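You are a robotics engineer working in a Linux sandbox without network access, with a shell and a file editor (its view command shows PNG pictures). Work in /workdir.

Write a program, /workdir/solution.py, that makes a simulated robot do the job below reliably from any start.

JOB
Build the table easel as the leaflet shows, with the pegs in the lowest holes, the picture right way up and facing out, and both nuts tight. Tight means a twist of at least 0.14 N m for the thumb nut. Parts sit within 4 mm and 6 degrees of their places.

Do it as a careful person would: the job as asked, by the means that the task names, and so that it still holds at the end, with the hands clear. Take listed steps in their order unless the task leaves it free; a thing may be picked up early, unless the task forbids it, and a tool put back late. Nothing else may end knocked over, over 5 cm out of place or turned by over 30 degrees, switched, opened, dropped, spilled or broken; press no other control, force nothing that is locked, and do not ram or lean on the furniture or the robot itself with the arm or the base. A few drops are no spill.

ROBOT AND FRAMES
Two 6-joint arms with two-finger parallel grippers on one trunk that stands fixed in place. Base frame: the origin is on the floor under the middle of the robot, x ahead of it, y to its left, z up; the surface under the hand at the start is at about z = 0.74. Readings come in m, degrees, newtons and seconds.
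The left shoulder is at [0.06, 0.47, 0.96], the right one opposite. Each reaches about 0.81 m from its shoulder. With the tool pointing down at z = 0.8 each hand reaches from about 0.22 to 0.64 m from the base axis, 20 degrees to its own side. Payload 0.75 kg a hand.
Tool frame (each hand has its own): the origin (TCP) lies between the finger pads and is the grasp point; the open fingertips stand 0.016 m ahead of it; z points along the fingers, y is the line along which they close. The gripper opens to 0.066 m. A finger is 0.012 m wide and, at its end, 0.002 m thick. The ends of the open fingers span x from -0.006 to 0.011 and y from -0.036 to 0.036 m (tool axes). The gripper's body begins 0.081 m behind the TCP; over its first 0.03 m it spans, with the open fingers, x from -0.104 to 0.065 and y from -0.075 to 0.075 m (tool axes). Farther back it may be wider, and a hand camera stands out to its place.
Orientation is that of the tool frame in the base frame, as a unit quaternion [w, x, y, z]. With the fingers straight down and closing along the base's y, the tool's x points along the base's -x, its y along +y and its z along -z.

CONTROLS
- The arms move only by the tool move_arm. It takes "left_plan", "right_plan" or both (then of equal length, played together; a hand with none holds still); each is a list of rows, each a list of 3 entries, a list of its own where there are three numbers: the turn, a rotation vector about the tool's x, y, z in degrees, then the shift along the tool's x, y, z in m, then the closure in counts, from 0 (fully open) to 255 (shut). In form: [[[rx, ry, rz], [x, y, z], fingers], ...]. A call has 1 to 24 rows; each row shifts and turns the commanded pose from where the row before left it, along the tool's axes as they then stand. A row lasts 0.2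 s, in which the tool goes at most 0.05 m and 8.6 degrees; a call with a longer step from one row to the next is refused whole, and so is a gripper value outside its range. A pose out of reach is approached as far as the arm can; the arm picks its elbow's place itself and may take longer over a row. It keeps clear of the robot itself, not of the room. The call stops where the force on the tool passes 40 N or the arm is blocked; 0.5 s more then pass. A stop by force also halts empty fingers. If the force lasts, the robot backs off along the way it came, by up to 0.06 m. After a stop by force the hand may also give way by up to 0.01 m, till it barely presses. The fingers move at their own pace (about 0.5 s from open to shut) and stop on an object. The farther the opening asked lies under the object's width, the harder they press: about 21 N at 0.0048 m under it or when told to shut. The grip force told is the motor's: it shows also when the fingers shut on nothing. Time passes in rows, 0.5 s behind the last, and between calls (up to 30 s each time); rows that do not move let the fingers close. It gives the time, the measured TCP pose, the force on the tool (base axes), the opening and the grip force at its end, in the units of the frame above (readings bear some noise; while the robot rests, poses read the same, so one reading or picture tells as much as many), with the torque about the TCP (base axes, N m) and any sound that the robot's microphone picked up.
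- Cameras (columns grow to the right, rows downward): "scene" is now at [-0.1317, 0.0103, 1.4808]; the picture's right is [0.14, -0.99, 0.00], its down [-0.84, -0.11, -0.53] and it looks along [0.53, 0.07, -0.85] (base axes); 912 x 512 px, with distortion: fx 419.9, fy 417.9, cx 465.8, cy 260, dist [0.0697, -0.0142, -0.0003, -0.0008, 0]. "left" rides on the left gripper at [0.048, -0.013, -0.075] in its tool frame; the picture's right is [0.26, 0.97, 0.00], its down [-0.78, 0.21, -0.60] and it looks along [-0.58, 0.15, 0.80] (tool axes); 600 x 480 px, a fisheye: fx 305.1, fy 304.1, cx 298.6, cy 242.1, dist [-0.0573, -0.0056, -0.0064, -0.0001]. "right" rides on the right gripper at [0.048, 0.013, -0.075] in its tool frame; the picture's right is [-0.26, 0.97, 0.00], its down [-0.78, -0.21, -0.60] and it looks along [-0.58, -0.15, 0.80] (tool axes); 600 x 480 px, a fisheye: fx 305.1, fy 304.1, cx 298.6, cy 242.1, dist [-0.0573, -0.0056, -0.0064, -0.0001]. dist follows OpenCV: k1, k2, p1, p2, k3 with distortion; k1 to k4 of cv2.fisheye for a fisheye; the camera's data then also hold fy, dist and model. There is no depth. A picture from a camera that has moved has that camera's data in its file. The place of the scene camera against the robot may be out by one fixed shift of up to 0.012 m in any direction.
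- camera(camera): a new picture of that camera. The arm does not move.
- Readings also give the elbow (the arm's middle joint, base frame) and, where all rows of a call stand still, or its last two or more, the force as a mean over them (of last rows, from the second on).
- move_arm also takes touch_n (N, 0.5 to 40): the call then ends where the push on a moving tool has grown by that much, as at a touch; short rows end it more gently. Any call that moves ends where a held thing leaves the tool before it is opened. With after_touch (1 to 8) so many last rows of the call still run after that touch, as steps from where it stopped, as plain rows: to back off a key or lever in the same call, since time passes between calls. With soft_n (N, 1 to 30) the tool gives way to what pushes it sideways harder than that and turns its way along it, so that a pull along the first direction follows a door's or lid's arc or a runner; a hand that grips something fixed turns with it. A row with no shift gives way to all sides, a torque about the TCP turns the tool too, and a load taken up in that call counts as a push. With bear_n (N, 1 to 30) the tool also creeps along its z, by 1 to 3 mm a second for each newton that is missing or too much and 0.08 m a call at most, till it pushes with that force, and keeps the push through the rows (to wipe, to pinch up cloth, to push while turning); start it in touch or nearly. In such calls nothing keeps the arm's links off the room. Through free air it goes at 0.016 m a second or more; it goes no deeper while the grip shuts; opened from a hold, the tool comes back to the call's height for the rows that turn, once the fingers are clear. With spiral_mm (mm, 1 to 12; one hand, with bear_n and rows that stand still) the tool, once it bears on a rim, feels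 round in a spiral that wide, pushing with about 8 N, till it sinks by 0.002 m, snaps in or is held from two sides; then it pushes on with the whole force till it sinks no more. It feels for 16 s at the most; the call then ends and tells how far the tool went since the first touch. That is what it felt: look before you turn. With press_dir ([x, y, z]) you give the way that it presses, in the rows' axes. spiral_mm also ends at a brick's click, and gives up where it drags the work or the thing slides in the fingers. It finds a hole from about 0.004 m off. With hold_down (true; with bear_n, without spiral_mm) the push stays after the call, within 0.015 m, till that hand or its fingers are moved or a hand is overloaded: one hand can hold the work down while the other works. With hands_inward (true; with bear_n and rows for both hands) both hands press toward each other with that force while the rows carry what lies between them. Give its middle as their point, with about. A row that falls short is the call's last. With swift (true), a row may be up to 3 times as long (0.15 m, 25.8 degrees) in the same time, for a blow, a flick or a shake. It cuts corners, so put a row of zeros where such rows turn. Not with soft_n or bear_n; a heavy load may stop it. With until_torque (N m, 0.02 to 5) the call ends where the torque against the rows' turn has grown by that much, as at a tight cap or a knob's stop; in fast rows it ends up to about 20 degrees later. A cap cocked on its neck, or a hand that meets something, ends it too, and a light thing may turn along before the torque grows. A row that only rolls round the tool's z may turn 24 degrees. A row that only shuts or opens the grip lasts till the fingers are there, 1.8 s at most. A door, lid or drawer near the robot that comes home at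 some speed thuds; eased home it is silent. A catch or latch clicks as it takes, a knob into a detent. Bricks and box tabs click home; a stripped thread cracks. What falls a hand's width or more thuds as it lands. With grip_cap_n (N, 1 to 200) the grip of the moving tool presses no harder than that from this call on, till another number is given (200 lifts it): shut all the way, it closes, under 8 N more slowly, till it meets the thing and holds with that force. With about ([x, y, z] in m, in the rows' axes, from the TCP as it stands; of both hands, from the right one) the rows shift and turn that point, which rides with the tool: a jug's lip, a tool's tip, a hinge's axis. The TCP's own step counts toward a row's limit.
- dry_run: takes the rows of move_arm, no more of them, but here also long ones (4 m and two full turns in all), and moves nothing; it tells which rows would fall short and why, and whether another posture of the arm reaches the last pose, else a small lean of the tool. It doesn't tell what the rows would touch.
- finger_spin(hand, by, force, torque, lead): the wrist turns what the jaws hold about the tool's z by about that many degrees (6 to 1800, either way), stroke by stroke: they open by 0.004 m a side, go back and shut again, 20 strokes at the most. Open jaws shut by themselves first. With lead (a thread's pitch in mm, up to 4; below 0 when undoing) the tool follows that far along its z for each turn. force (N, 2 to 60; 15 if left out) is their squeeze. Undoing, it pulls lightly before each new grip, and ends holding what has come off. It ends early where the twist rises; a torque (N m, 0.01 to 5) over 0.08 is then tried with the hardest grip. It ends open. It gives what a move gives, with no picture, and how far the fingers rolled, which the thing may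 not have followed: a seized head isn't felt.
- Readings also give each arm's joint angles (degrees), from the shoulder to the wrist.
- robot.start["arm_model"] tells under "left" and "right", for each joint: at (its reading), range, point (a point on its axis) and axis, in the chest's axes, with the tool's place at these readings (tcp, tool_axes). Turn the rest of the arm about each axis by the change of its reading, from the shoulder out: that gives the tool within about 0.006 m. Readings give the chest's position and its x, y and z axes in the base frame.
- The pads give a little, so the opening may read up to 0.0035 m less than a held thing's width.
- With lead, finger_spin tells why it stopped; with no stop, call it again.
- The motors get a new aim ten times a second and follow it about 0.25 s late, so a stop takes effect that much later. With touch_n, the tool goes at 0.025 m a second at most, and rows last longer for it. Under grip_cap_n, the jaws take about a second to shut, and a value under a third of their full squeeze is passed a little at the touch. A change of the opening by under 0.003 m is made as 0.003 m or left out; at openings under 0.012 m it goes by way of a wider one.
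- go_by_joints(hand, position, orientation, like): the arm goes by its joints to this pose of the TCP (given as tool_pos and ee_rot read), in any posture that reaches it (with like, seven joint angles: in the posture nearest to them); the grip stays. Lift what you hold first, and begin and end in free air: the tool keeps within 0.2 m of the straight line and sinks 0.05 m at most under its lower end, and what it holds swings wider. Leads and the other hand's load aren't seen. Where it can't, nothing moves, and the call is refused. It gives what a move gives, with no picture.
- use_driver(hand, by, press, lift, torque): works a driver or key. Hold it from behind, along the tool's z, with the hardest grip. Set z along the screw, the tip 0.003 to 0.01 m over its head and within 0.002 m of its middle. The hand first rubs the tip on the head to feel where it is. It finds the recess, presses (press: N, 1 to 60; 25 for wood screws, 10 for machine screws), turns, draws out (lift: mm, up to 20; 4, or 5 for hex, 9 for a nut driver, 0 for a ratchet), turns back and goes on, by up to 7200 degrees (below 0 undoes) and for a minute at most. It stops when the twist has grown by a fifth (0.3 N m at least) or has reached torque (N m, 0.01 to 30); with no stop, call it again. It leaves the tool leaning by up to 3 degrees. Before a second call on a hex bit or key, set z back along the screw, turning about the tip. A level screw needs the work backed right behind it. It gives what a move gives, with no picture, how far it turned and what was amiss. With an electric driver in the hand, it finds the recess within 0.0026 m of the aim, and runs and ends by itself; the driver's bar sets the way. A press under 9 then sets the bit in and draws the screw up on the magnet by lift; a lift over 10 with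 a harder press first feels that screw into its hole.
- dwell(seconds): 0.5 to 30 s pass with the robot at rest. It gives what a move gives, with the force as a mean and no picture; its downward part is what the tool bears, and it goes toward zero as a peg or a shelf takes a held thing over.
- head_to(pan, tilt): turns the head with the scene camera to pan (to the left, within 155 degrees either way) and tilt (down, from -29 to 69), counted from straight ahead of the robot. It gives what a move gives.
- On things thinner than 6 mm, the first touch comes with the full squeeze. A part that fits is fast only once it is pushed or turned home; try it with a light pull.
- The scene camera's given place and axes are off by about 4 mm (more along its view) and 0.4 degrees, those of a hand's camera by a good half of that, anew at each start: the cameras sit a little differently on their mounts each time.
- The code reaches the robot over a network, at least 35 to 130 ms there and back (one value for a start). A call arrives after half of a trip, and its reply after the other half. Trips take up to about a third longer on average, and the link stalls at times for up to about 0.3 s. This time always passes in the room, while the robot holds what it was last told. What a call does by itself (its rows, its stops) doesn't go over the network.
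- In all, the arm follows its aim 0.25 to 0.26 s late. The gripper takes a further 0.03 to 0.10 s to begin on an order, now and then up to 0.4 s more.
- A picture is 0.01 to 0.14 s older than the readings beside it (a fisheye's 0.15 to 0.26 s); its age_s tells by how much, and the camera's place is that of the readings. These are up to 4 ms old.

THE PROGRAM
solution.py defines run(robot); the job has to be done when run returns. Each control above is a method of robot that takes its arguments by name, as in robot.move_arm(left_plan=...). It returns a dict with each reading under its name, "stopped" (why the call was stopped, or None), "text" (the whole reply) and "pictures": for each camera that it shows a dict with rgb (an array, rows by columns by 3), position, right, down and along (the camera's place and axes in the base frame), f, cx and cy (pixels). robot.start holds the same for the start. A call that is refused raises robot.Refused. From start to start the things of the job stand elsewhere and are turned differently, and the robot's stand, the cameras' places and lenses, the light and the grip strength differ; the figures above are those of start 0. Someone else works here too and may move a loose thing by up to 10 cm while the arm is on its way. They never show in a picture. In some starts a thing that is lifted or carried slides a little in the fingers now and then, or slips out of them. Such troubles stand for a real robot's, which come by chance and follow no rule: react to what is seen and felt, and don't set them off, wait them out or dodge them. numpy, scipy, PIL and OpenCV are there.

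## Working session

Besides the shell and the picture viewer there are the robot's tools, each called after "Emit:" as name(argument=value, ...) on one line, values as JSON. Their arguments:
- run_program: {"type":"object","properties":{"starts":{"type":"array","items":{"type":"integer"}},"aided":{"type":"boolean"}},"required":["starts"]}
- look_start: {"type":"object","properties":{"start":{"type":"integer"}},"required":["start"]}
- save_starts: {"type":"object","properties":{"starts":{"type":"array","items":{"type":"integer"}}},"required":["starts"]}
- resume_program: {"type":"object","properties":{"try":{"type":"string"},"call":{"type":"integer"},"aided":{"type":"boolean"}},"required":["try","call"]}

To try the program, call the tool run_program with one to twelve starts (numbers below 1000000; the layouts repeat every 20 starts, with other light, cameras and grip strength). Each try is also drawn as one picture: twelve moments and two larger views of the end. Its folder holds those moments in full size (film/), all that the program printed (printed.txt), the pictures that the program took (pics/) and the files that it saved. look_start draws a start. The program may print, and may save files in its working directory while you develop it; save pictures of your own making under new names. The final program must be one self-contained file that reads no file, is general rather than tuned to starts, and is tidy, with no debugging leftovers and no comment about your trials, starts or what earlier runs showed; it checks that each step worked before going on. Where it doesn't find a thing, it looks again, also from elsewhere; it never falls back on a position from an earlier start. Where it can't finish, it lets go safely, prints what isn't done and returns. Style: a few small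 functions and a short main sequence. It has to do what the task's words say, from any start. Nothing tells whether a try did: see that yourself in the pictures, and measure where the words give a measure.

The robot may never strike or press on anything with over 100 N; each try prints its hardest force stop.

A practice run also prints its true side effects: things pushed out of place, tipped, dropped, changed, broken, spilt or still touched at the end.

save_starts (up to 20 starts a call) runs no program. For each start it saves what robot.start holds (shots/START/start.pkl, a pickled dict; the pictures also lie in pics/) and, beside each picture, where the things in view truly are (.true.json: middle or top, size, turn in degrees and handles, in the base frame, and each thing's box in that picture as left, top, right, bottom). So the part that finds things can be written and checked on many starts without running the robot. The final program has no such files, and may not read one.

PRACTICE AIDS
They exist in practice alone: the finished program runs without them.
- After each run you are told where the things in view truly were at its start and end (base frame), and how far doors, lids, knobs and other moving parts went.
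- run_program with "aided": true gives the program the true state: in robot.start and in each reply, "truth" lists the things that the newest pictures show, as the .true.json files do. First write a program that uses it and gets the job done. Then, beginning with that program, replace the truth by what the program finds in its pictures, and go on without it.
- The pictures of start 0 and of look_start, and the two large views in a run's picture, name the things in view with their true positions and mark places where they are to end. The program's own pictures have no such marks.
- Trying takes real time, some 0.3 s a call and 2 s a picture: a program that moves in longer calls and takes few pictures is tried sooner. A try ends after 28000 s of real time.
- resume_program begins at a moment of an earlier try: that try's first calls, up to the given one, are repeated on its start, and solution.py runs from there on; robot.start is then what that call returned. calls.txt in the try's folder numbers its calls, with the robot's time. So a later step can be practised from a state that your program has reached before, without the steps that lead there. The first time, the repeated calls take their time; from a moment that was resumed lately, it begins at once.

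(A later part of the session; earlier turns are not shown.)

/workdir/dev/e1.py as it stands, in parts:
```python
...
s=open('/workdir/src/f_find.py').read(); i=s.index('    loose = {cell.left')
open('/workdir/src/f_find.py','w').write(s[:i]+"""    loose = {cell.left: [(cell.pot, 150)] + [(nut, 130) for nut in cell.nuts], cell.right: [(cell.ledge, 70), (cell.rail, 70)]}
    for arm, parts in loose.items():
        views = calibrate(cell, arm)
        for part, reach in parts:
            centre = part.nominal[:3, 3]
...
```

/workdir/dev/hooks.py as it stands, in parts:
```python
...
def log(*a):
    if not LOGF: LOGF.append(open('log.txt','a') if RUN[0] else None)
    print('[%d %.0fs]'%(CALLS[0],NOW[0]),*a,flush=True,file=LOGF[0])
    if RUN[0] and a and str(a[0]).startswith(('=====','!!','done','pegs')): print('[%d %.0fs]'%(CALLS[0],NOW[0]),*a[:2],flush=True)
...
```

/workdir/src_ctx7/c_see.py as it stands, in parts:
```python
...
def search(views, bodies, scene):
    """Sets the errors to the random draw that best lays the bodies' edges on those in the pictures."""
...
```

View /workdir/v/a.png

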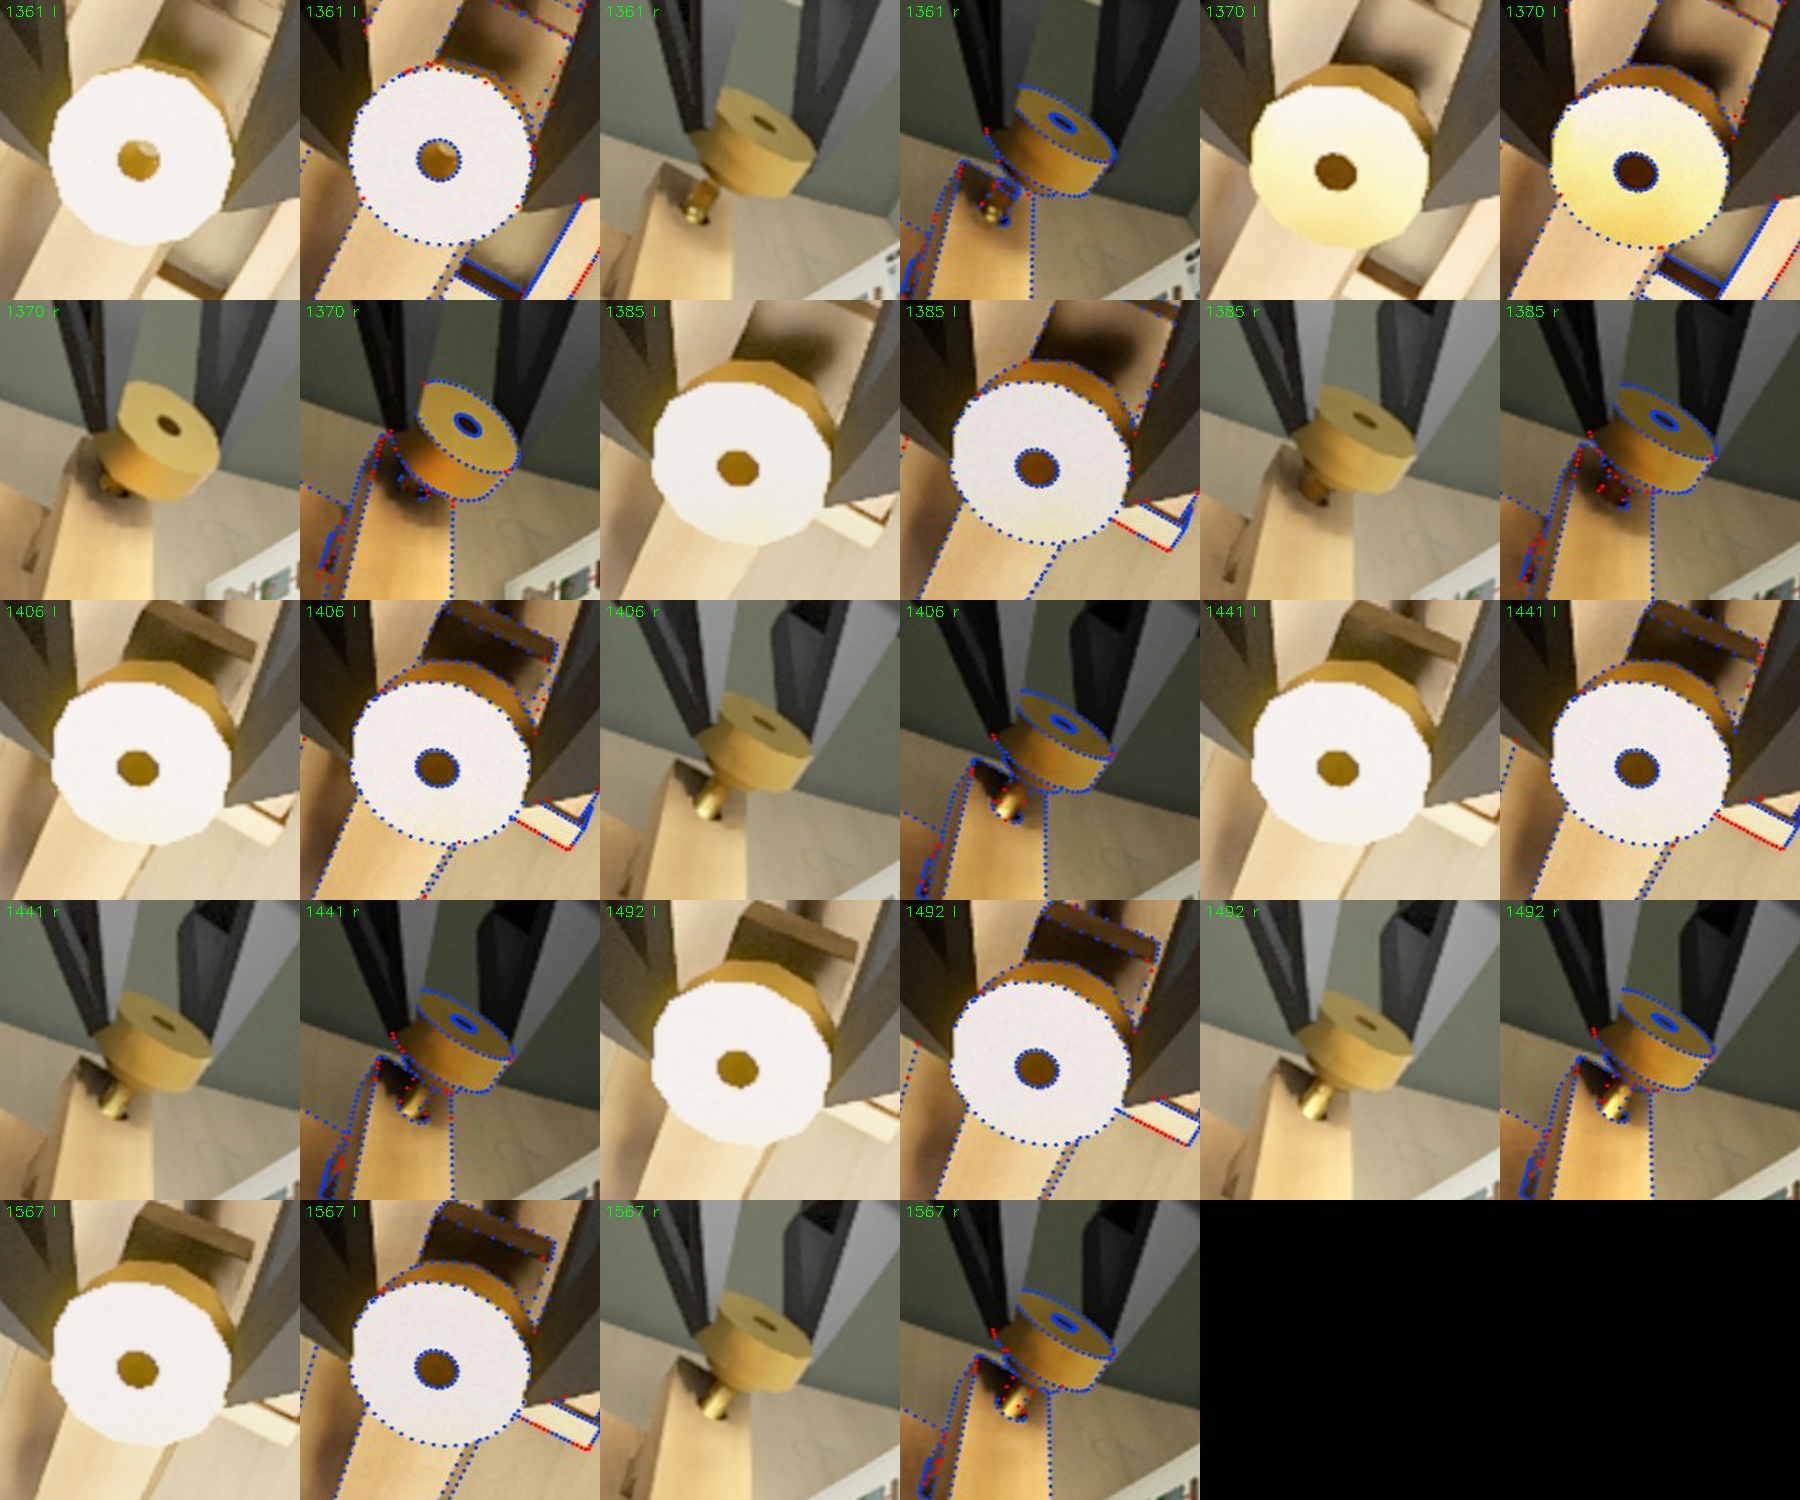

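```bash
cd /workdir/dev; cat > z23.py <<'E'
import re,sys
for run in sys.argv[1:]:
    print('#####',run); s=''
    for l in open('/workdir/runs/%s/log.txt'%run):
        if 'swing' in l or 'TROUBLE' in l and s: print(l.strip()[:90])
        m=re.search(r'regrip 200 .* h (\S+) base \[(.*)\]',l)
        if m: s='h %s base %s:'%(m[1],' '.join('%.0f'%float(x) for x in m[2].split()))
        m=re.search(r'felt (\S+) idle (\S+) w (\S+) \[(.*?)\] \[(.*?)\]',l)
        if m:
            if s.endswith(':'): s+=' idle %s '%m[2]
            e=[float(x) for x in m[4].split()]
            s+=' (%+.2f w%s lag%.1f d%.0f)'%(float(m[1])+float(m[2]),m[3],float(m[5].split()[2]),(e[0]**2+e[1]**2)**.5)
        if 'stroke True' in l: print('  ',s)
E
python z23.py 030_start9 030_start12 030_start16 030_start18 030_start19 | cut -c1-220
```

```text
##### 030_start9
[817 1287s] swing right 90.0 lean 54
   h 0.85 base 33 -0 -0: idle -0.01  (-0.07 w25.1 lag0.4 d1) (-0.03 w25.1 lag0.2 d1) (-0.06 w25.1 lag0.1 d0) (+0.06 w25.1 lag0.3 d1)
   h 0.57 base 33 -1 -0: idle 0.03  (-0.09 w25.1 lag0.3 d0) (-0.03 w25.1 lag0.2 d1) (-0.22 w25.1 lag0.0 d1) (-0.02 w25.1 lag0.3 d1)
   h 0.23 base 33 -1 -0: idle -0.09  (-0.03 w25.1 lag0.4 d1) (-0.02 w25.1 lag0.1 d0) (-0.13 w25.1 lag-0.1 d1) (-0.14 w25.1 lag-0.0 d2)
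   h -0.02 base 33 -1 -0: idle 0.04  (+0.12 w25.1 lag0.8 d1) (+0.20 w25.9 lag0.7 d3) (+0.01 w26.6 lag0.3 d1) (+0.36 w25.1 lag1.0 d3)
   h 0.00 base 33 -1 -0: idle 0.16  (+0.15 w26.8 lag0.7 d2) (+0.31 w25.6 lag1.1 d3) (-0.03 w26.9 lag0.3 d1) (+0.35 w25.1 lag1.0 d2)
   h 0.05 base 33 -1 -0: idle 0.03  (+0.12 w26.8 lag0.4 d1) (+0.32 w25.6 lag1.0 d2)
   h 0.02 base 33 -1 -0: idle 0.06  (+0.02 w26.9 lag0.7 d1) (+0.26 w25.5 lag0.8 d1)
[1269 1927s] swing left 52.5 lean 66
   h 1.05 base 34 -1 -0: idle -0.11  (-0.17 w25.2 lag-0.7 d1) (-0.02 w25.1 lag-0.5 d1) (-0.10 w25.1 lag-0.4 d1)
   h 0.96 base 34 -1 -0: idle -0.04  (-0.20 w25.0 lag-0.5 d1) (-0.12 w25.0 lag-0.3 d1) (+0.05 w25.0 lag-0.0 d1)
   h 0.84 base 34 -1 -0: idle -0.08  (-0.13 w25.1 lag-0.2 d1) (-0.01 w25.1 lag-0.2 d1) (-0.15 w25.1 lag-0.0 d1)
   h 0.74 base 34 -1 -1: idle -0.21  (-0.13 w25.0 lag-0.6 d1) (-0.03 w25.0 lag0.0 d2) (-0.12 w25.0 lag0.2 d2)
   h 0.56 base 34 -0 -1: idle -0.14  (-0.11 w25.1 lag-0.4 d1) (+0.00 w25.1 lag-0.3 d1) (+0.07 w25.1 lag-0.1 d1)
   h 0.38 base 34 -0 -1: idle -0.07  (-0.16 w25.0 lag-0.5 d1) (-0.21 w25.0 lag-0.3 d1) (-0.04 w25.0 lag-0.1 d1)
   h 0.19 base 34 -1 -1: idle 0.06  (-0.17 w25.1 lag-0.5 d0) (+0.14 w25.1 lag-0.2 d2) (-0.05 w25.1 lag-0.1 d2)
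   h 0.05 base 35 -0 -0: idle -0.05  (-0.02 w25.2 lag-0.1 d1) (+0.16 w26.9 lag0.3 d1)
   h -0.06 base 35 -0 -1: idle 0.13  (-0.19 w25.3 lag-0.6 d1) (+0.49 w26.5 lag1.0 d5)
##### 030_start12
[889 1424s] swing right 67.5 lean 54
   h 1.06 base 42 -4 -1: idle 0.16  (-0.10 w26.9 lag-0.2 d1) (-0.03 w26.9 lag-0.2 d1) (+0.12 w26.9 lag0.1 d0)
   h 0.84 base 42 -5 -1: idle 0.09  (+0.08 w25.1 lag0.1 d1) (+0.09 w25.1 lag0.0 d1) (-0.01 w25.1 lag0.1 d0)
   h 0.65 base 42 -5 -1: idle 0.06  (-0.11 w26.9 lag-0.0 d0) (-0.07 w26.9 lag0.0 d0) (+0.01 w26.9 lag0.3 d1)
   h 0.50 base 42 -5 -1: idle 0.02  (+0.04 w25.1 lag0.3 d1) (-0.10 w25.1 lag-0.1 d1) (-0.01 w25.1 lag0.0 d0)
   h 0.34 base 42 -4 -1: idle 0.05  (+0.00 w26.9 lag0.2 d1) (-0.13 w26.9 lag-0.0 d1) (-0.16 w26.9 lag0.2 d1)
   h 0.12 base 42 -4 -1: idle -0.11  (-0.04 w25.1 lag0.0 d1) (-0.08 w25.1 lag0.1 d1) (-0.05 w25.1 lag0.0 d0)
   h 0.02 base 42 -4 -1: idle 0.14  (+0.08 w25.1 lag0.3 d2) (+0.41 w25.3 lag1.1 d1)
   h -0.01 base 42 -4 -1: idle 0.13  (+0.05 w26.9 lag0.5 d2) (+0.30 w25.3 lag0.8 d0) (+0.31 w26.2 lag0.8 d6)
[1387 2040s] TROUBLE the base is not where it was
[1407 2077s] swing right 82.5 lean 60
   h 0.34 base 53 8 -8: idle -0.06  (+0.32 w25.5 lag0.8 d1)
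   h -0.01 base 53 7 -8: idle -0.02  (+0.27 w25.1 lag0.8 d1)
[1505 2205s] swing left 75.0 lean 66
   h 1.02 base 54 8 -9: idle -0.08  (-0.04 w26.7 lag0.4 d1) (-0.20 w26.7 lag-0.1 d1) (+0.01 w26.7 lag0.1 d1) (+0.15 w26.7 lag0.0 d1)
   h 0.75 base 54 8 -9: idle -0.25  (-0.08 w26.9 lag0.2 d1) (-0.18 w26.7 lag-0.1 d2) (+0.19 w26.7 lag0.1 d1)
##### 030_start16
[844 1370s] swing right 97.5 lean 60
   h 0.88 base 37 -1 -2: idle 0.16  (-0.16 w25.2 lag-0.3 d0) (-0.12 w25.2 lag-0.5 d1) (-0.18 w25.2 lag-0.5 d1) (-0.32 w25.2 lag-0.4 d1) (-0.24 w25.2 lag-0.3 d1)
   h 0.75 base 37 -1 -2: idle 0.14  (-0.05 w25.2 lag-0.1 d1) (-0.01 w25.2 lag-0.4 d1) (-0.12 w25.2 lag-0.3 d1) (-0.19 w25.2 lag-0.2 d2) (-0.02 w25.2 lag-0.1 d2)
   h 0.52 base 37 -0 -2: idle 0.12  (+0.06 w26.0 lag0.4 d1) (-0.07 w25.2 lag-0.5 d1) (-0.18 w25.2 lag-0.5 d1) (-0.20 w25.2 lag-0.4 d0) (-0.31 w25.2 lag-0.4 d1)
   h 0.31 base 37 -1 -2: idle 0.05  (-0.09 w25.2 lag0.0 d0) (-0.12 w25.2 lag-0.1 d1) (-0.16 w25.2 lag-0.7 d1) (-0.02 w25.2 lag0.1 d1) (+0.29 w25.2 lag0.3 d0)
   h 0.08 base 37 -1 -2: idle 0.02  (+0.39 w25.2 lag1.1 d2)
[1224 1948s] swing left 52.5 lean 66
   h 1.17 base 39 1 -2: idle -0.07  (+0.01 w25.2 lag-0.2 d1) (-0.18 w25.2 lag-0.1 d1) (-0.04 w25.2 lag0.1 d1)
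   h 1.09 base 39 1 -2: idle 0.06  (-0.24 w25.2 lag-0.5 d1) (-0.07 w25.2 lag-0.0 d1) (-0.16 w25.2 lag-0.1 d1)
   h 0.84 base 39 0 -2: idle -0.01  (-0.12 w25.0 lag-0.3 d1) (+0.12 w25.0 lag-0.1 d1) (+0.03 w25.0 lag0.3 d1)
   h 0.76 base 39 1 -3: idle 0.22  (+0.24 w25.2 lag0.0 d1) (+0.07 w25.2 lag0.2 d0) (+0.03 w25.2 lag0.4 d0)
   h 0.67 base 39 1 -3: idle -0.06  (-0.26 w25.2 lag-0.3 d1) (-0.09 w25.0 lag-0.1 d2) (-0.03 w25.0 lag0.1 d2)
   h 0.51 base 38 2 -3: idle -0.02  (-0.25 w25.4 lag-0.8 d1) (-0.13 w25.2 lag-0.3 d1) (-0.28 w25.2 lag-0.1 d1)
   h 0.37 base 38 2 -3: idle 0.09  (-0.34 w25.2 lag-0.5 d0) (-0.02 w25.2 lag-0.3 d2) (+0.01 w25.2 lag-0.2 d1)
   h 0.27 base 38 2 -3: idle 0.01  (-0.15 w25.0 lag0.0 d1) (+0.13 w25.0 lag0.2 d2) (+0.20 w25.0 lag0.5 d2)
   h 0.13 base 39 2 -3: idle -0.27  (-0.28 w25.2 lag-0.2 d1) (-0.16 w25.2 lag-0.0 d2) (+0.15 w25.2 lag0.4 d2)
   h 0.09 base 39 2 -3: idle -0.07  (-0.02 w25.0 lag-0.1 d1) (+0.49 w26.5 lag0.9 d3)
##### 030_start18
[832 1339s] swing right 97.5 lean 54
   h 1.00 base 31 -0 -0: idle 0.10  (-0.07 w25.2 lag0.1 d1) (-0.07 w25.2 lag-0.3 d1) (+0.09 w25.2 lag-0.1 d1) (+0.05 w25.2 lag0.2 d2) (+0.15 w25.2 lag0.1 d2)
   h 0.69 base 31 -1 -0: idle -0.00  (+0.01 w25.2 lag0.1 d1) (+0.07 w25.2 lag-0.1 d0) (-0.09 w25.2 lag-0.3 d1) (-0.02 w25.2 lag0.1 d1) (+0.08 w25.2 lag0.1 d1)
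   h 0.52 base 31 -0 -0: idle 0.15  (-0.08 w25.2 lag0.1 d0) (-0.06 w25.2 lag0.2 d0) (+0.00 w25.2 lag-0.0 d0) (+0.00 w25.2 lag0.4 d1) (+0.05 w25.2 lag0.6 d1)
   h 0.26 base 31 -0 -0: idle 0.07  (+0.38 w25.2 lag1.1 d3)
   h 0.19 base 32 1 -2: idle 0.05  (+0.41 w25.2 lag1.2 d2)
[1225 1901s] swing left 67.5 lean 66
   h 1.06 base 36 2 -1: idle 0.09  (+0.11 w25.2 lag0.3 d1) (-0.02 w25.2 lag0.3 d1) (+0.02 w25.2 lag0.5 d1)
   h 0.95 base 36 2 -1: idle 0.10  (+0.07 w27.0 lag0.2 d1) (-0.15 w27.0 lag-0.1 d1) (+0.00 w27.0 lag0.2 d1)
   h 0.68 base 36 2 -1: idle 0.15  (+0.24 w25.2 lag0.4 d1) (-0.04 w25.2 lag-0.0 d1) (+0.25 w25.2 lag0.4 d2)
   h 0.47 base 36 1 -2: idle -0.10  (+0.19 w27.0 lag0.2 d0)
   h 0.36 base 36 2 -1: idle -0.00  (+0.23 w25.2 lag0.6 d0)
##### 030_start19
[870 1505s] swing right 127.5 lean 42
   h 0.77 base 34 0 1: idle 0.06  (-0.06 w25.2 lag0.1 d1) (-0.11 w25.2 lag0.2 d0) (-0.04 w25.2 lag0.1 d1) (-0.01 w25.2 lag-0.1 d1) (-0.04 w25.2 lag-0.1 d1) (+0.00 w25.2 lag0.1 d2)
[1096 1903s] TROUBLE the right arm fell short: stopped in row 3 (right hand): the held thi
[1116 1940s] swing right 150.0 lean 42
   h 0.42 base 20 0 -3: idle 0.11  (+0.00 w25.5 lag0.6 d0) (+0.30 w25.5 lag1.2 d2) (+0.11 w27.3 lag0.3 d1) (+0.26 w25.5 lag0.7 d1) (+0.10 w27.3 lag0.3 d0) (+0.26 w25.2 lag0.5 d2) (+0.15 w25.5 lag-0.1 d4)
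[1177 2031s] TROUBLE the right arm fell short: stopped in row 3 (right hand): the held thi
[1197 2067s] swing right 142.5 lean 36
   h 0.13 base 11 8 -4: idle 0.09  (+0.17 w27.3 lag1.0 d1) (+0.18 w25.2 lag1.0 d2) (+0.12 w26.9 lag0.7 d1) (+0.19 w25.2 lag0.7 d1) (+0.08 w26.2 lag0.2 d2) (+0.18 w23.4 lag0.6 d6) (+0.03 w22.0 lag0.2 d8)
   h 0.19 base 10 7 -4: idle 0.06  (+0.18 w26.9 lag0.8 d2) (+0.16 w25.2 lag0.7 d2) (+0.07 w27.3 lag0.7 d3) (+0.14 w25.2 lag0.4 d2) (-0.05 w25.5 lag0.2 d2) (+0.08 w22.7 lag0.0 d6) (+0.08 w21.7 lag-0.1 d8)
[1259 2158s] TROUBLE the right arm fell short: stopped in row 1 (right hand): the held thi
[1280 2201s] swing right 150.0 lean 30
   h 0.08 base -10 16 -7: idle -0.01  (+0.31 w26.6 lag1.0 d2)
   h 0.13 base -10 16 -7: idle -0.02  (+0.22 w26.9 lag1.2 d1)
[1573 2514s] TROUBLE it does not go in
[1827 2768s] TROUBLE it does not go in
[1927 2949s] swing left 142.5 lean 30
   h 0.82 base -11 16 -7: idle -0.04  (+0.26 w25.5 lag0.7 d1)
   h 0.67 base -11 16 -7: idle 0.06  (+0.25 w25.5 lag0.9 d1)
[2169 3388s] TROUBLE there is no room to push
```

```bash
cd /workdir/src; wc -l *.py; cat a_geo.py b_shapes.py
```

```text
  101 a_geo.py
   96 b_shapes.py
  245 c_see.py
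  243 d_move.py
   91 e_world.py
  138 f_find.py
  116 g_plan.py
  134 h_hand.py
  195 i_fit.py
  177 j_nut.py
  119 k_main.py
 1655 total
"""Builds the table easel with two arms.

Lengths are in mm and angles in degrees. Every part, link and camera is a Frame whose pose is
refined by matching its model's edges to the pictures; this also calibrates the arms.
"""
from collections import namedtuple
from contextlib import suppress
from functools import cached_property
from itertools import groupby, product

import cv2
import numpy as np
from scipy.spatial import ConvexHull
from scipy.spatial.transform import Rotation

inv, norm = np.linalg.inv, np.linalg.norm
X, Y, Z = np.eye(3)
RAD = np.pi / 180
rng = np.random.default_rng(0)


class Trouble(Exception):
    """A step did not work."""


# ---------------------------------------------------------------- geometry

def pose(shift=(0, 0, 0), spin=(0, 0, 0)):
    T = np.eye(4)
    T[:3, :3] = cv2.Rodrigues(np.asarray(spin, float) * RAD)[0]
    T[:3, 3] = shift
    return T


def turn(spin):
    return pose(spin=spin)


def spin_of(T):
    return Rotation.from_matrix(T[:3, :3]).as_rotvec() / RAD


def at(T, points):
    return np.asarray(points, float) @ T[:3, :3].T + T[:3, 3]


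def unit(v):
    return v / norm(v, axis=-1, keepdims=True)


def aimed(origin, z, y):
    """The pose at origin with this z axis and a y axis as near as can be to the given one."""
    T = pose(origin)
    z = unit(np.asarray(z, float))
    x = unit(np.cross(y, z))
    T[:3, :3] = np.c_[x, np.cross(z, x), z]
    return T


def line(A, B, pace):
    """Poses on the straight way from A to B, at most pace mm (or half as many degrees) apart."""
    spin, shift = spin_of(inv(A) @ B), B[:3, 3] - A[:3, 3]
    n = int(max(norm(shift), 2 * norm(spin)) / pace) + 1
    return [pose(shift * k / n) @ A @ turn(spin * k / n) for k in range(1, n + 1)]


# ---------------------------------------------------------------- kinematics

LINKS = [((0, 0, 0), Z), ((0, 0, 0), Y), ((59.55, 0, 300), Y), ((0, 0, 300), Z), ((0, 0, 0), Y), ((0, 0, 199.7), Z)]
LOW, HIGH = np.array([[-120, -60, 8, -168, 10, -168], [120, 66, 150, 168, 121, 168]], float)


def chain(shoulder, q):
    """The poses of an arm's six links; the last is the tool."""
    poses = [shoulder]
    for (offset, axis), angle in zip(LINKS, q):
        poses.append(poses[-1] @ pose(offset, axis * angle))
    return poses[1:]


def jacobian(poses, point):
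    """How a point of the tool shifts, and how the tool turns, with each joint."""
    axes = np.array([T[:3, :3] @ axis for T, (_, axis) in zip(poses, LINKS)])
    return np.cross(axes, [point - T[:3, 3] for T in poses]).T * RAD, axes.T


def inverse(T):
    """Joint angles (elbow up, wrist unflipped) for a tool pose in the shoulder's frame, or None."""
    (upper, _), (fore, _), (hand, _) = LINKS[2], LINKS[3], LINKS[5]
    wrist, a, b = T[:3, 3] - hand[2] * T[:3, 2], norm(upper), fore[2]
    cosine = (wrist @ wrist - a * a - b * b) / (2 * a * b)
    if abs(cosine) > 1:
        return None
    bend, crank = np.arccos(cosine), np.arctan2(upper[0], upper[2])
    lean = np.arctan2(np.hypot(*wrist[:2]), wrist[2]) - np.arctan2(b * np.sin(bend), a + b * cosine)
    q = np.array([np.arctan2(wrist[1], wrist[0]), lean - crank, bend + crank]) / RAD
    R = (turn(Z * q[0]) @ turn(Y * (q[1] + q[2]))).T @ T
    wrist = np.arctan2([R[1, 2], np.hypot(R[0, 2], R[1, 2]), R[2, 1]], [R[0, 2], R[2, 2], -R[2, 0]])
    return np.r_[q, wrist / RAD]


# ---------------------------------------------------------------- shapes

def box(x, y, z):
    return np.array(list(product(x, y, z)), float)


def ring(radius, z, n=24):
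    angle = (np.arange(n) + 0.5) * 2 * np.pi / n
    return np.c_[radius * np.cos(angle), radius * np.sin(angle), np.full(n, z)]


def drum(radius, z0, z1, n=24):
    return np.vstack([ring(radius, z0, n), ring(radius, z1, n)])


def square(side, z):
    return ring(side / 2 ** 0.5, z, 4)


def pair(points, y=60):
    return [points + Y * y, points - Y * y]


class Shape:
    """Convex solids and the outlines of their holes, sampled along the edges. Of a black shape only the contour shows."""

    def __init__(self, solids, holes=(), spacing=3.0, black=False):
        self.solids, self.black, edges = [], black, []
        for corners in solids:
            hull = ConvexHull(corners)
            self.solids.append(np.unique(hull.equations.round(4), axis=0))
            for f, g in ((f, g) for f, row in enumerate(hull.neighbors) for g in row if g > f):
                ends = corners[np.intersect1d(hull.simplices[f], hull.simplices[g])]
                if hull.equations[f, :3] @ hull.equations[g, :3] < 0.999:
                    edges.append((*ends, *hull.equations[[f, g], :3], 0))
        for rim in holes:
            normal = unit(np.cross(rim[1] - rim[0], rim[2] - rim[1]))
            edges += [(a, b, normal, normal, 1) for a, b in zip(rim, np.roll(rim, 1, 0))]
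        samples = []
        for a, b, left, right, hole in edges:
            n = max(1, round(norm(b - a) * (1 + hole) / spacing))
            samples += [(a + (b - a) * (k + 0.5) / n, unit(b - a), left, right, X * hole) for k in range(n)]
        self.points, self.along, self.left, self.right, hole = np.array(samples).transpose(1, 0, 2)
        self.hole = hole[:, 0] > 0
        self.rounded = ((self.left * self.right).sum(1) > 0.8) & ~self.hole | black
        self.bare = sum((self.points @ s[:, :3].T + s[:, 3]).max(1) < 0.2 for s in self.solids) == 1
        self.corners = np.vstack(solids)
        self.probes = np.vstack([self.points[::2], self.corners])
        self.middle = (self.corners.min(0) + self.corners.max(0)) / 2

    def outline(self, eye):
        """Which samples lie on an edge that faces the eye."""
        sight = unit(eye - self.points)
        a, b = (sight * self.left).sum(1), (sight * self.right).sum(1)
        return self.bare & np.where(self.rounded, a * b < 0, np.maximum(a, b) > 0.02 + 0.23 * self.hole)


def finger(side, levels):
    """A piece of a finger from its cross sections (z, x range, y range)."""
    return np.vstack([box(x, np.multiply(y, side), [z]) for z, x, y in levels])


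BEAM = pose((16.3, 0, 51.4), Y * 8)
MORTISE_DEPTH, PEG_HOLE, SHOULDER, STUD_TIP = 37.1, 66.8, 250.4, 272.0
BASE = Shape(pair(box((-115, 115), (-10, 10), (0, 29.3)), 100.2)
             + [box((-110, -50), (-90.2, 90.2), (2, 20.7)), box((85.6, 110), (-90.2, 90.2), (4.5, 23.4)),
                at(BEAM, box((-20, 20), (-90.2, 90.2), (-45.5, 0)))],
             [ring(23.4, 20.7) - X * 80] + [at(BEAM, rim) for rim in pair(square(16.9, 0))])
UPRIGHT = Shape([np.vstack([square(16, 0), square(16, 238.4), square(9.6, SHOULDER)]), drum(2.9, SHOULDER, STUD_TIP, 12)],
                [at(pose(Z * (PEG_HOLE + 25 * k), Y * face), ring(3.2, 8, 12)) for k in range(3) for face in (90, -90)])
PEG = Shape([np.vstack([drum(7.2, 0, 18), drum(8, 0.8, 17.2)]), np.vstack([drum(2.95, -24.2, 0, 12), ring(2.15, -25, 12)])],
            spacing=2, black=True)
LEDGE = Shape([box((-36.8, 16.2), (-105, 105), (0, 16)), box((-36.8, -30.4), (-105, 105), (16, 25))],
              pair(square(17.5, 16)) + pair(square(17.5, 0)[::-1]))
CLAMP = Shape([box((-33, 16), (-85, 85), (0, 13.5)), box((-33, -27), (-85, 85), (-6.5, 0))],
              pair(square(17.5, 13.5)) + pair(square(17.5, 0)[::-1]))
RAIL = Shape([box((-11, 11), (-80, 80), (0, 12))], pair(ring(4.2, 12, 12)) + pair(ring(4.2, 0, 12)[::-1]))
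CANVAS = Shape([box((-7.5, 7.5), (-89, 89), (0, 127))])
NUT = Shape([drum(13.9, 5, 15), drum(8.1, 0, 5)], [ring(3.25, 15, 12), ring(3.25, 0, 12)[::-1]], spacing=2)
POT = Shape([np.vstack([ring(21.1, 0), ring(23.3, 46)])])
BOARD = Shape([box((-160, 160), (-400, 400), (-9, 0)), box((37, 53), (265, 365), (0.5, 40))]
              + [box((x - 6, x + 6), (145, 235), (0.5, 12)) for x in (60, -80)]
              + [box((x - 3.8, x + 3.8), (-325, -205), (0.5, 14)) for x in (112.3, 137.7)]
              + [rest - Y * 265 for rest in pair(box((45.7, 74.3), (-6, 6), (0.5, 9)), 35)], spacing=5)
TIP, KNUCKLE = (16.4, (-1.4, 9.1), (0, 0.6)), (-38, (-20.2, 19.7), (5.1, 25.3))
FINGERS = [Shape([finger(side, [TIP, KNUCKLE])]) for side in (1, -1)]
KNUCKLES = [Shape([finger(side, [KNUCKLE, (-46, (-24, 27), (5, 28)), (-60, (-26, 29), (6, 28))]),
                   finger(side, [(-60, (-18, 20), (5.5, 26)), (-74, (-18, 20), (5.5, 26))])], spacing=8) for side in (1, -1)]
PALM = Shape([box((-24, 27), (-76, 76), (-106, -74)), drum(38, -232, -106, 8),
              np.vstack([box([-90], (-28, 28), [-91]), box([-108], (-28, 28), (-108, -125)),
                         box((-75, -25), (-28, 28), [-142]), box([-25], (-28, 28), [-106])])], spacing=10)
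STALK = Shape([box((27, 64), (-11, 11), (-94, -68))], spacing=8)
UPPER_ARM = Shape([box((-30, 60), (-30, 30), (0, 320))], spacing=20)
FOREARM = Shape([box((-28, 28), (-32, 32), (0, 300))], spacing=15)
```

```bash
cd /workdir/src; cat c_see.py
```

```text
# ---------------------------------------------------------------- estimation

BLURS = (6, 3.5, 2, 1.2)


class Frame:
    """A pose relative to a parent. All frames share one vector of errors and its covariance."""
    every, error, cov = [], np.zeros(0), np.zeros((0, 0))

    def __init__(self, parent, nominal, sigma=0, shape=None):
        self.slot, self.shape = slice(len(Frame.error), len(Frame.error) + 6), shape
        Frame.every.append(self)
        Frame.error, Frame.cov = np.pad(Frame.error, (0, 6)), np.pad(Frame.cov, (0, 6))
        self.put(parent, nominal, sigma)

    def put(self, parent, nominal, sigma):
        self.parent, self.nominal = parent, nominal
        self.forget(0, sigma)

    def lay(self, parent, nominal, sigma):
        """The same, with sigma along the parent's axes and about the shape's middle."""
        self.put(parent, nominal, 0)
        back, middle = nominal[:3, :3].T, self.shape.middle
        root = np.block([[back, np.cross(middle, back.T).T * RAD], [np.zeros((3, 3)), back]]) * sigma
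        Frame.cov[self.slot, self.slot] = root @ root.T

    def rebase(self):
        """Takes the present estimate as the nominal pose."""
        self.nominal = self.nominal @ self.offset
        Frame.error[self.slot] = 0

    def forget(self, kept, sigma=0):
        """Keeps only this share of what is known about the frame's error."""
        kept = np.ones(6) * kept
        Frame.error[self.slot] *= kept
        Frame.cov[self.slot] *= kept[:, None]
        Frame.cov[:, self.slot] *= kept
        self.loosen(np.sqrt(1 - kept ** 2) * sigma)

    def loosen(self, sigma):
        Frame.cov[self.slot, self.slot] += np.diag(np.ones(6) * np.square(sigma))

    @property
    def offset(self):
        return pose(*Frame.error[self.slot].reshape(2, 3))

    @property
    def T(self):
        return (self.parent.T if self.parent else np.eye(4)) @ self.nominal @ self.offset

    def lever(self):
        """The frame's shift (at the world's origin) and spin for a unit of each error."""
        lever = self.parent.lever() if self.parent else np.zeros((6, len(Frame.error)))
        R, origin = self.T[:3, :3], self.T[:3, 3]
        lever[:, self.slot] = np.block([[R, np.cross(origin, R.T).T * RAD], [np.zeros((3, 3)), R]])
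        return lever


def planes(placed):
    """The faces of (shape, pose) pairs in the world, and where each solid's faces begin."""
    solids = [faces @ inv(T) for shape, T in placed for faces in shape.solids]
    return np.vstack(solids).astype(np.float32), np.cumsum([0] + [len(s) for s in solids[:-1]])


def hidden(points, eye, faces, starts):
    """Which points have a solid between them and the eye."""
    a = (faces @ np.r_[eye, 1] + 0.4)[:, None].astype(np.float32)
    b = faces[:, :3] @ points.T.astype(np.float32) + faces[:, 3:] + 0.4
    crossing = a / (a - b + 1e-9)
    enter = np.maximum.reduceat(np.where(a > 0, np.where(b < 0, crossing, 2), 0), starts)
    leave = np.minimum.reduceat(np.where((a <= 0) & (b > 0), crossing, 1), starts)
    return (enter < leave).any(0)


def camera_pose(picture):
    return aimed(np.multiply(picture["position"], 1000), picture["along"], picture["down"])


class View:
    """A picture, with the camera that took it and the robot's links that may block it."""

    def __init__(self, picture, eye, blockers):
        self.picture, self.eye, self.blockers, self.fixed = picture, eye, blockers, None
        self.size = np.array(picture["rgb"].shape[1::-1])

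    @cached_property
    def image(self):
        return cv2.GaussianBlur((self.picture["rgb"].astype(np.float32) / 255) ** 1.8, (0, 0), 0.7)

    @cached_property
    def ridges(self):
        """For each blur and each of eight directions, how much stronger the edges are than around them."""
        gx, gy = (cv2.Sobel(self.image ** 0.6, -1, *order) / 8 for order in ((1, 0), (0, 1)))
        xx, xy, yy = (np.einsum("ijk,ijk->ij", a, b) for a, b in ((gx, gx), (gx, gy), (gy, gy)))
        angles, maps = np.arange(8, dtype=np.float32) * np.pi / 8, {}
        rises = [np.sqrt(abs(xx * c * c + 2 * xy * c * s + yy * s * s)) for c, s in zip(np.cos(angles), np.sin(angles))]
        for blur in BLURS:
            smooth = [cv2.GaussianBlur(250 * rise / (rise + 0.03), (0, 0), blur) for rise in rises]
            maps[blur] = np.stack([(m - cv2.blur(m, (int(5 * blur) * 2 + 1,) * 2)).clip(-127, 127).astype(np.int8) for m in smooth])
        return maps

    def fix(self):
        """Keeps the view usable after the arms have moved."""
        self.fixed = self.eye.T, [(link.shape, link.T) for link in self.blockers]
        return self

    @property
    def T(self):
        return self.fixed[0] if self.fixed else self.eye.T

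    def project(self, points):
        p, (x, y, z) = self.picture, np.moveaxis(at(inv(self.T), points), -1, 0)
        d, r = p["dist"], np.hypot(x, y) + 1e-9
        angle = np.minimum(np.arctan2(r, z), 1.3)
        if p.get("model") == "fisheye":
            scale = angle * np.polyval([*d[::-1], 1], angle ** 2) / r
        else:
            scale = np.tan(angle) * np.polyval([d[4], d[1], d[0], 1], np.tan(angle) ** 2) / r
        return np.stack([p["f"] * x * scale + p["cx"], p["fy"] * y * scale + p["cy"]], -1)

    def shows(self, points, others):
        """Which points are in the picture and not hidden by the robot or the other (shape, pose) pairs."""
        pixels, T = self.project(points), self.T
        ok = ((pixels > 4) & (pixels < self.size - 5)).all(1) & (unit(points - T[:3, 3]) @ T[:3, 2] > 0.55)
        links = self.fixed[1] if self.fixed else [(link.shape, link.T) for link in self.blockers]
        ok[ok] = ~hidden(points[ok], T[:3, 3], *planes(links + others))
        return ok

    def edges(self, bodies, scene):
        """For each body in view, the indices of its visible edge samples. A black one does not show before the robot."""
        others, found = [(body.shape, body.T) for body in scene], {}
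        facing = [np.flatnonzero(body.shape.outline(at(inv(body.T), self.T[:3, 3]))) for body in bodies]
        shown = self.shows(np.vstack([at(b.T, b.shape.points[k]) for b, k in zip(bodies, facing)]), others)
        for body, k, ok in zip(bodies, facing, np.split(shown, np.cumsum([len(k) for k in facing]))):
            if body.shape.black:
                ok &= self.shows(1.6 * at(body.T, body.shape.points[k]) - 0.6 * self.T[:3, 3], [])
            if ok.sum() > 4:
                found[body] = k[ok]
        return found

    def predict(self, body, k):
        """Pixels of edge samples, the edges' normals, and how the pixels move with the errors."""
        T = body.T
        points = at(T, body.shape.points[k])
        pixels = self.project(points)
        slope = np.stack([self.project(points + 0.01 * axis) - pixels for axis in (X, Y, Z)], 2) * 100
        normals = unit(np.einsum("nij,nj->ni", slope, body.shape.along[k] @ T[:3, :3].T))[:, ::-1] * (1, -1)
        lever = body.lever() - (0 if self.fixed else self.eye.lever())
        return pixels, normals, np.concatenate([slope, np.cross(points[:, None], slope) * RAD], 2), lever

    def nearest_edges(self, pixels, normals, reach):
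        """How far along each normal the nearest edge lies, and how clear it is (0 to 1)."""
        across, colours = np.arange(-reach - 1.5, reach + 2)[:, None] * normals[:, None], 0
        for aside in (-1.2, 0, 1.2):
            spots = ((pixels + aside * normals[:, ::-1] * (1, -1))[:, None] + across).astype(np.float32)
            colours = colours + cv2.remap(self.image, spots, None, cv2.INTER_LINEAR, borderMode=cv2.BORDER_REPLICATE) / 3
        rise = norm(np.diff(colours, axis=1), axis=2)
        a, b, c = rise[:, :-2], rise[:, 1:-1], rise[:, 2:]
        offset = np.arange(-reach, reach + 1) + np.clip(0.5 * (a - c) / np.minimum(a - 2 * b + c, -1e-6), -0.5, 0.5)
        contrast = b / (colours[:, 1:-2] + colours[:, 2:-1] + 0.01).mean(2) ** 0.45
        clear = np.where((b >= a) & (b > c) & (contrast > 0.013), contrast / (contrast + 0.045), 0)
        best = np.arange(len(pixels)), (clear * np.exp(-(offset / reach) ** 2)).argmax(1)
        return offset[best], clear[best]

    def edge_strength(self, pixels, normals, blur):
        """How much the edges across these normals stand out at these pixels."""
        direction = np.rint(np.arctan2(normals[..., 1], normals[..., 0]) / np.pi * 8).astype(int) % 8
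        u, v = (np.rint(pixels[..., k].clip(0, self.size[k] - 1)).astype(np.int16) for k in (0, 1))
        return self.ridges[blur][direction, v, u]


def search(views, bodies, scene):
    """Sets the errors to the random draw that best lays the bodies' edges on those in the pictures."""
    prior, basis = Frame.error.copy(), None
    for blur in BLURS + BLURS[-1:]:
        samples = []
        for view in views:
            found = view.edges(bodies, scene)
            share = 350 / len(views) / max(1, sum(map(len, found.values())))
            for body, k in found.items():
                pixels, normals, slope, lever = view.predict(body, rng.permutation(k)[:int(len(k) * share) + 1])
                samples.append((view, pixels, normals, slope @ lever))
        if not samples:
            return
        if basis is None:
            variance, axes = np.linalg.eigh(Frame.cov)
            root, motion = axes * np.sqrt(variance.clip(0)), np.vstack([s[3] for s in samples])
            _, spread, axes = np.linalg.svd(np.vstack(motion @ root) / len(motion) ** 0.5, full_matrices=False)
            if spread[0] < 1.2:
                return
            basis, spread = root @ axes[spread > 0.4].T, spread[spread > 0.4]
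            draws, best = np.zeros((1, len(spread))), 0
        if blur > 2 and blur > spread[0]:
            continue
        jitter = 1.1 if len(draws) == 1 else np.minimum(0.4, 1.3 * blur / spread) * rng.uniform(0.2, 1, (2000, 1))
        noise = rng.normal(size=(8000 if len(draws) == 1 else 2000, len(spread))) * jitter
        draws = np.vstack([draws, draws[rng.integers(len(draws), size=len(noise))] + noise])
        steps = (draws - best).astype(np.float32)
        score = sum(view.edge_strength(np.float32(pixels) + np.tensordot(steps, np.float32(motion @ basis), (1, 2)), normals, blur).sum(1)
                    for view, pixels, normals, motion in samples)
        draws = draws[np.argsort(0.004 * score.max() * (draws ** 2).sum(1) - score)[:20]]
        best = draws[0]
        Frame.error = prior + basis @ best


def fit(views, bodies, scene):
    """Updates all frames from the pictures. Gives each body's share of matched edges and their number."""
    prior = Frame.error.copy()
    search(views, bodies, scene)
    for reach in (4, 3, 2, 2):
        info, pull, tally = 0 * Frame.cov, 0 * prior, {body: np.zeros(2) for body in bodies}
        for view in views:
            for body, k in view.edges(bodies, scene).items():
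                pixels, normals, slope, lever = view.predict(body, k)
                miss, clear = view.nearest_edges(pixels, normals, reach)
                matched = (abs(miss) < reach / 2) & (clear > 0)
                tally[body] += matched.sum(), len(k)
                weight = clear / (1 + (3 * miss / reach) ** 2) * (matched.mean() > 0.3)
                weight *= min(1, 30 / (weight.sum() + 1e-9)) / (reach / 4) ** 2
                rows = np.einsum("ni,nij->nj", normals, slope)
                info += lever.T @ (rows.T * weight @ rows) @ lever
                pull += lever.T @ (rows.T @ (weight * miss))
        cov = np.linalg.solve(np.eye(len(prior)) + Frame.cov @ info, Frame.cov)
        Frame.error = prior + cov @ (pull + info @ (Frame.error - prior))
    Frame.cov = (cov + cov.T) / 2
    return {body: (hits / max(n, 1), n) for body, (hits, n) in tally.items()}


def refit(views, bodies, scene, doubts):
    """Fits bodies whose frames may have moved by these sigmas or, if that fits clearly better, by some times more.
    Gives their matched share; a poor match changes nothing."""
    start, results = (Frame.error.copy(), Frame.cov.copy()), []
    for scale in (1, 3, 8):
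        Frame.error, Frame.cov = map(np.copy, start)
        for frame, sigma in doubts:
            frame.loosen(np.multiply(sigma, scale))
        prior = Frame.error.copy(), Frame.cov.copy()
        shares, counts = np.transpose(list(fit(views, bodies, scene).values()))
        share = (shares @ counts + 6) / (counts.sum() + 10)
        if scale == 1 or share > 0.68:
            results.append((share - 0.04 * scale ** 0.5, share, (Frame.error, Frame.cov) if share > 0.45 else prior))
        if share > 0.76 or not doubts:
            break
    _, share, (Frame.error, Frame.cov) = max(results, key=lambda result: result[0])
    return share
```

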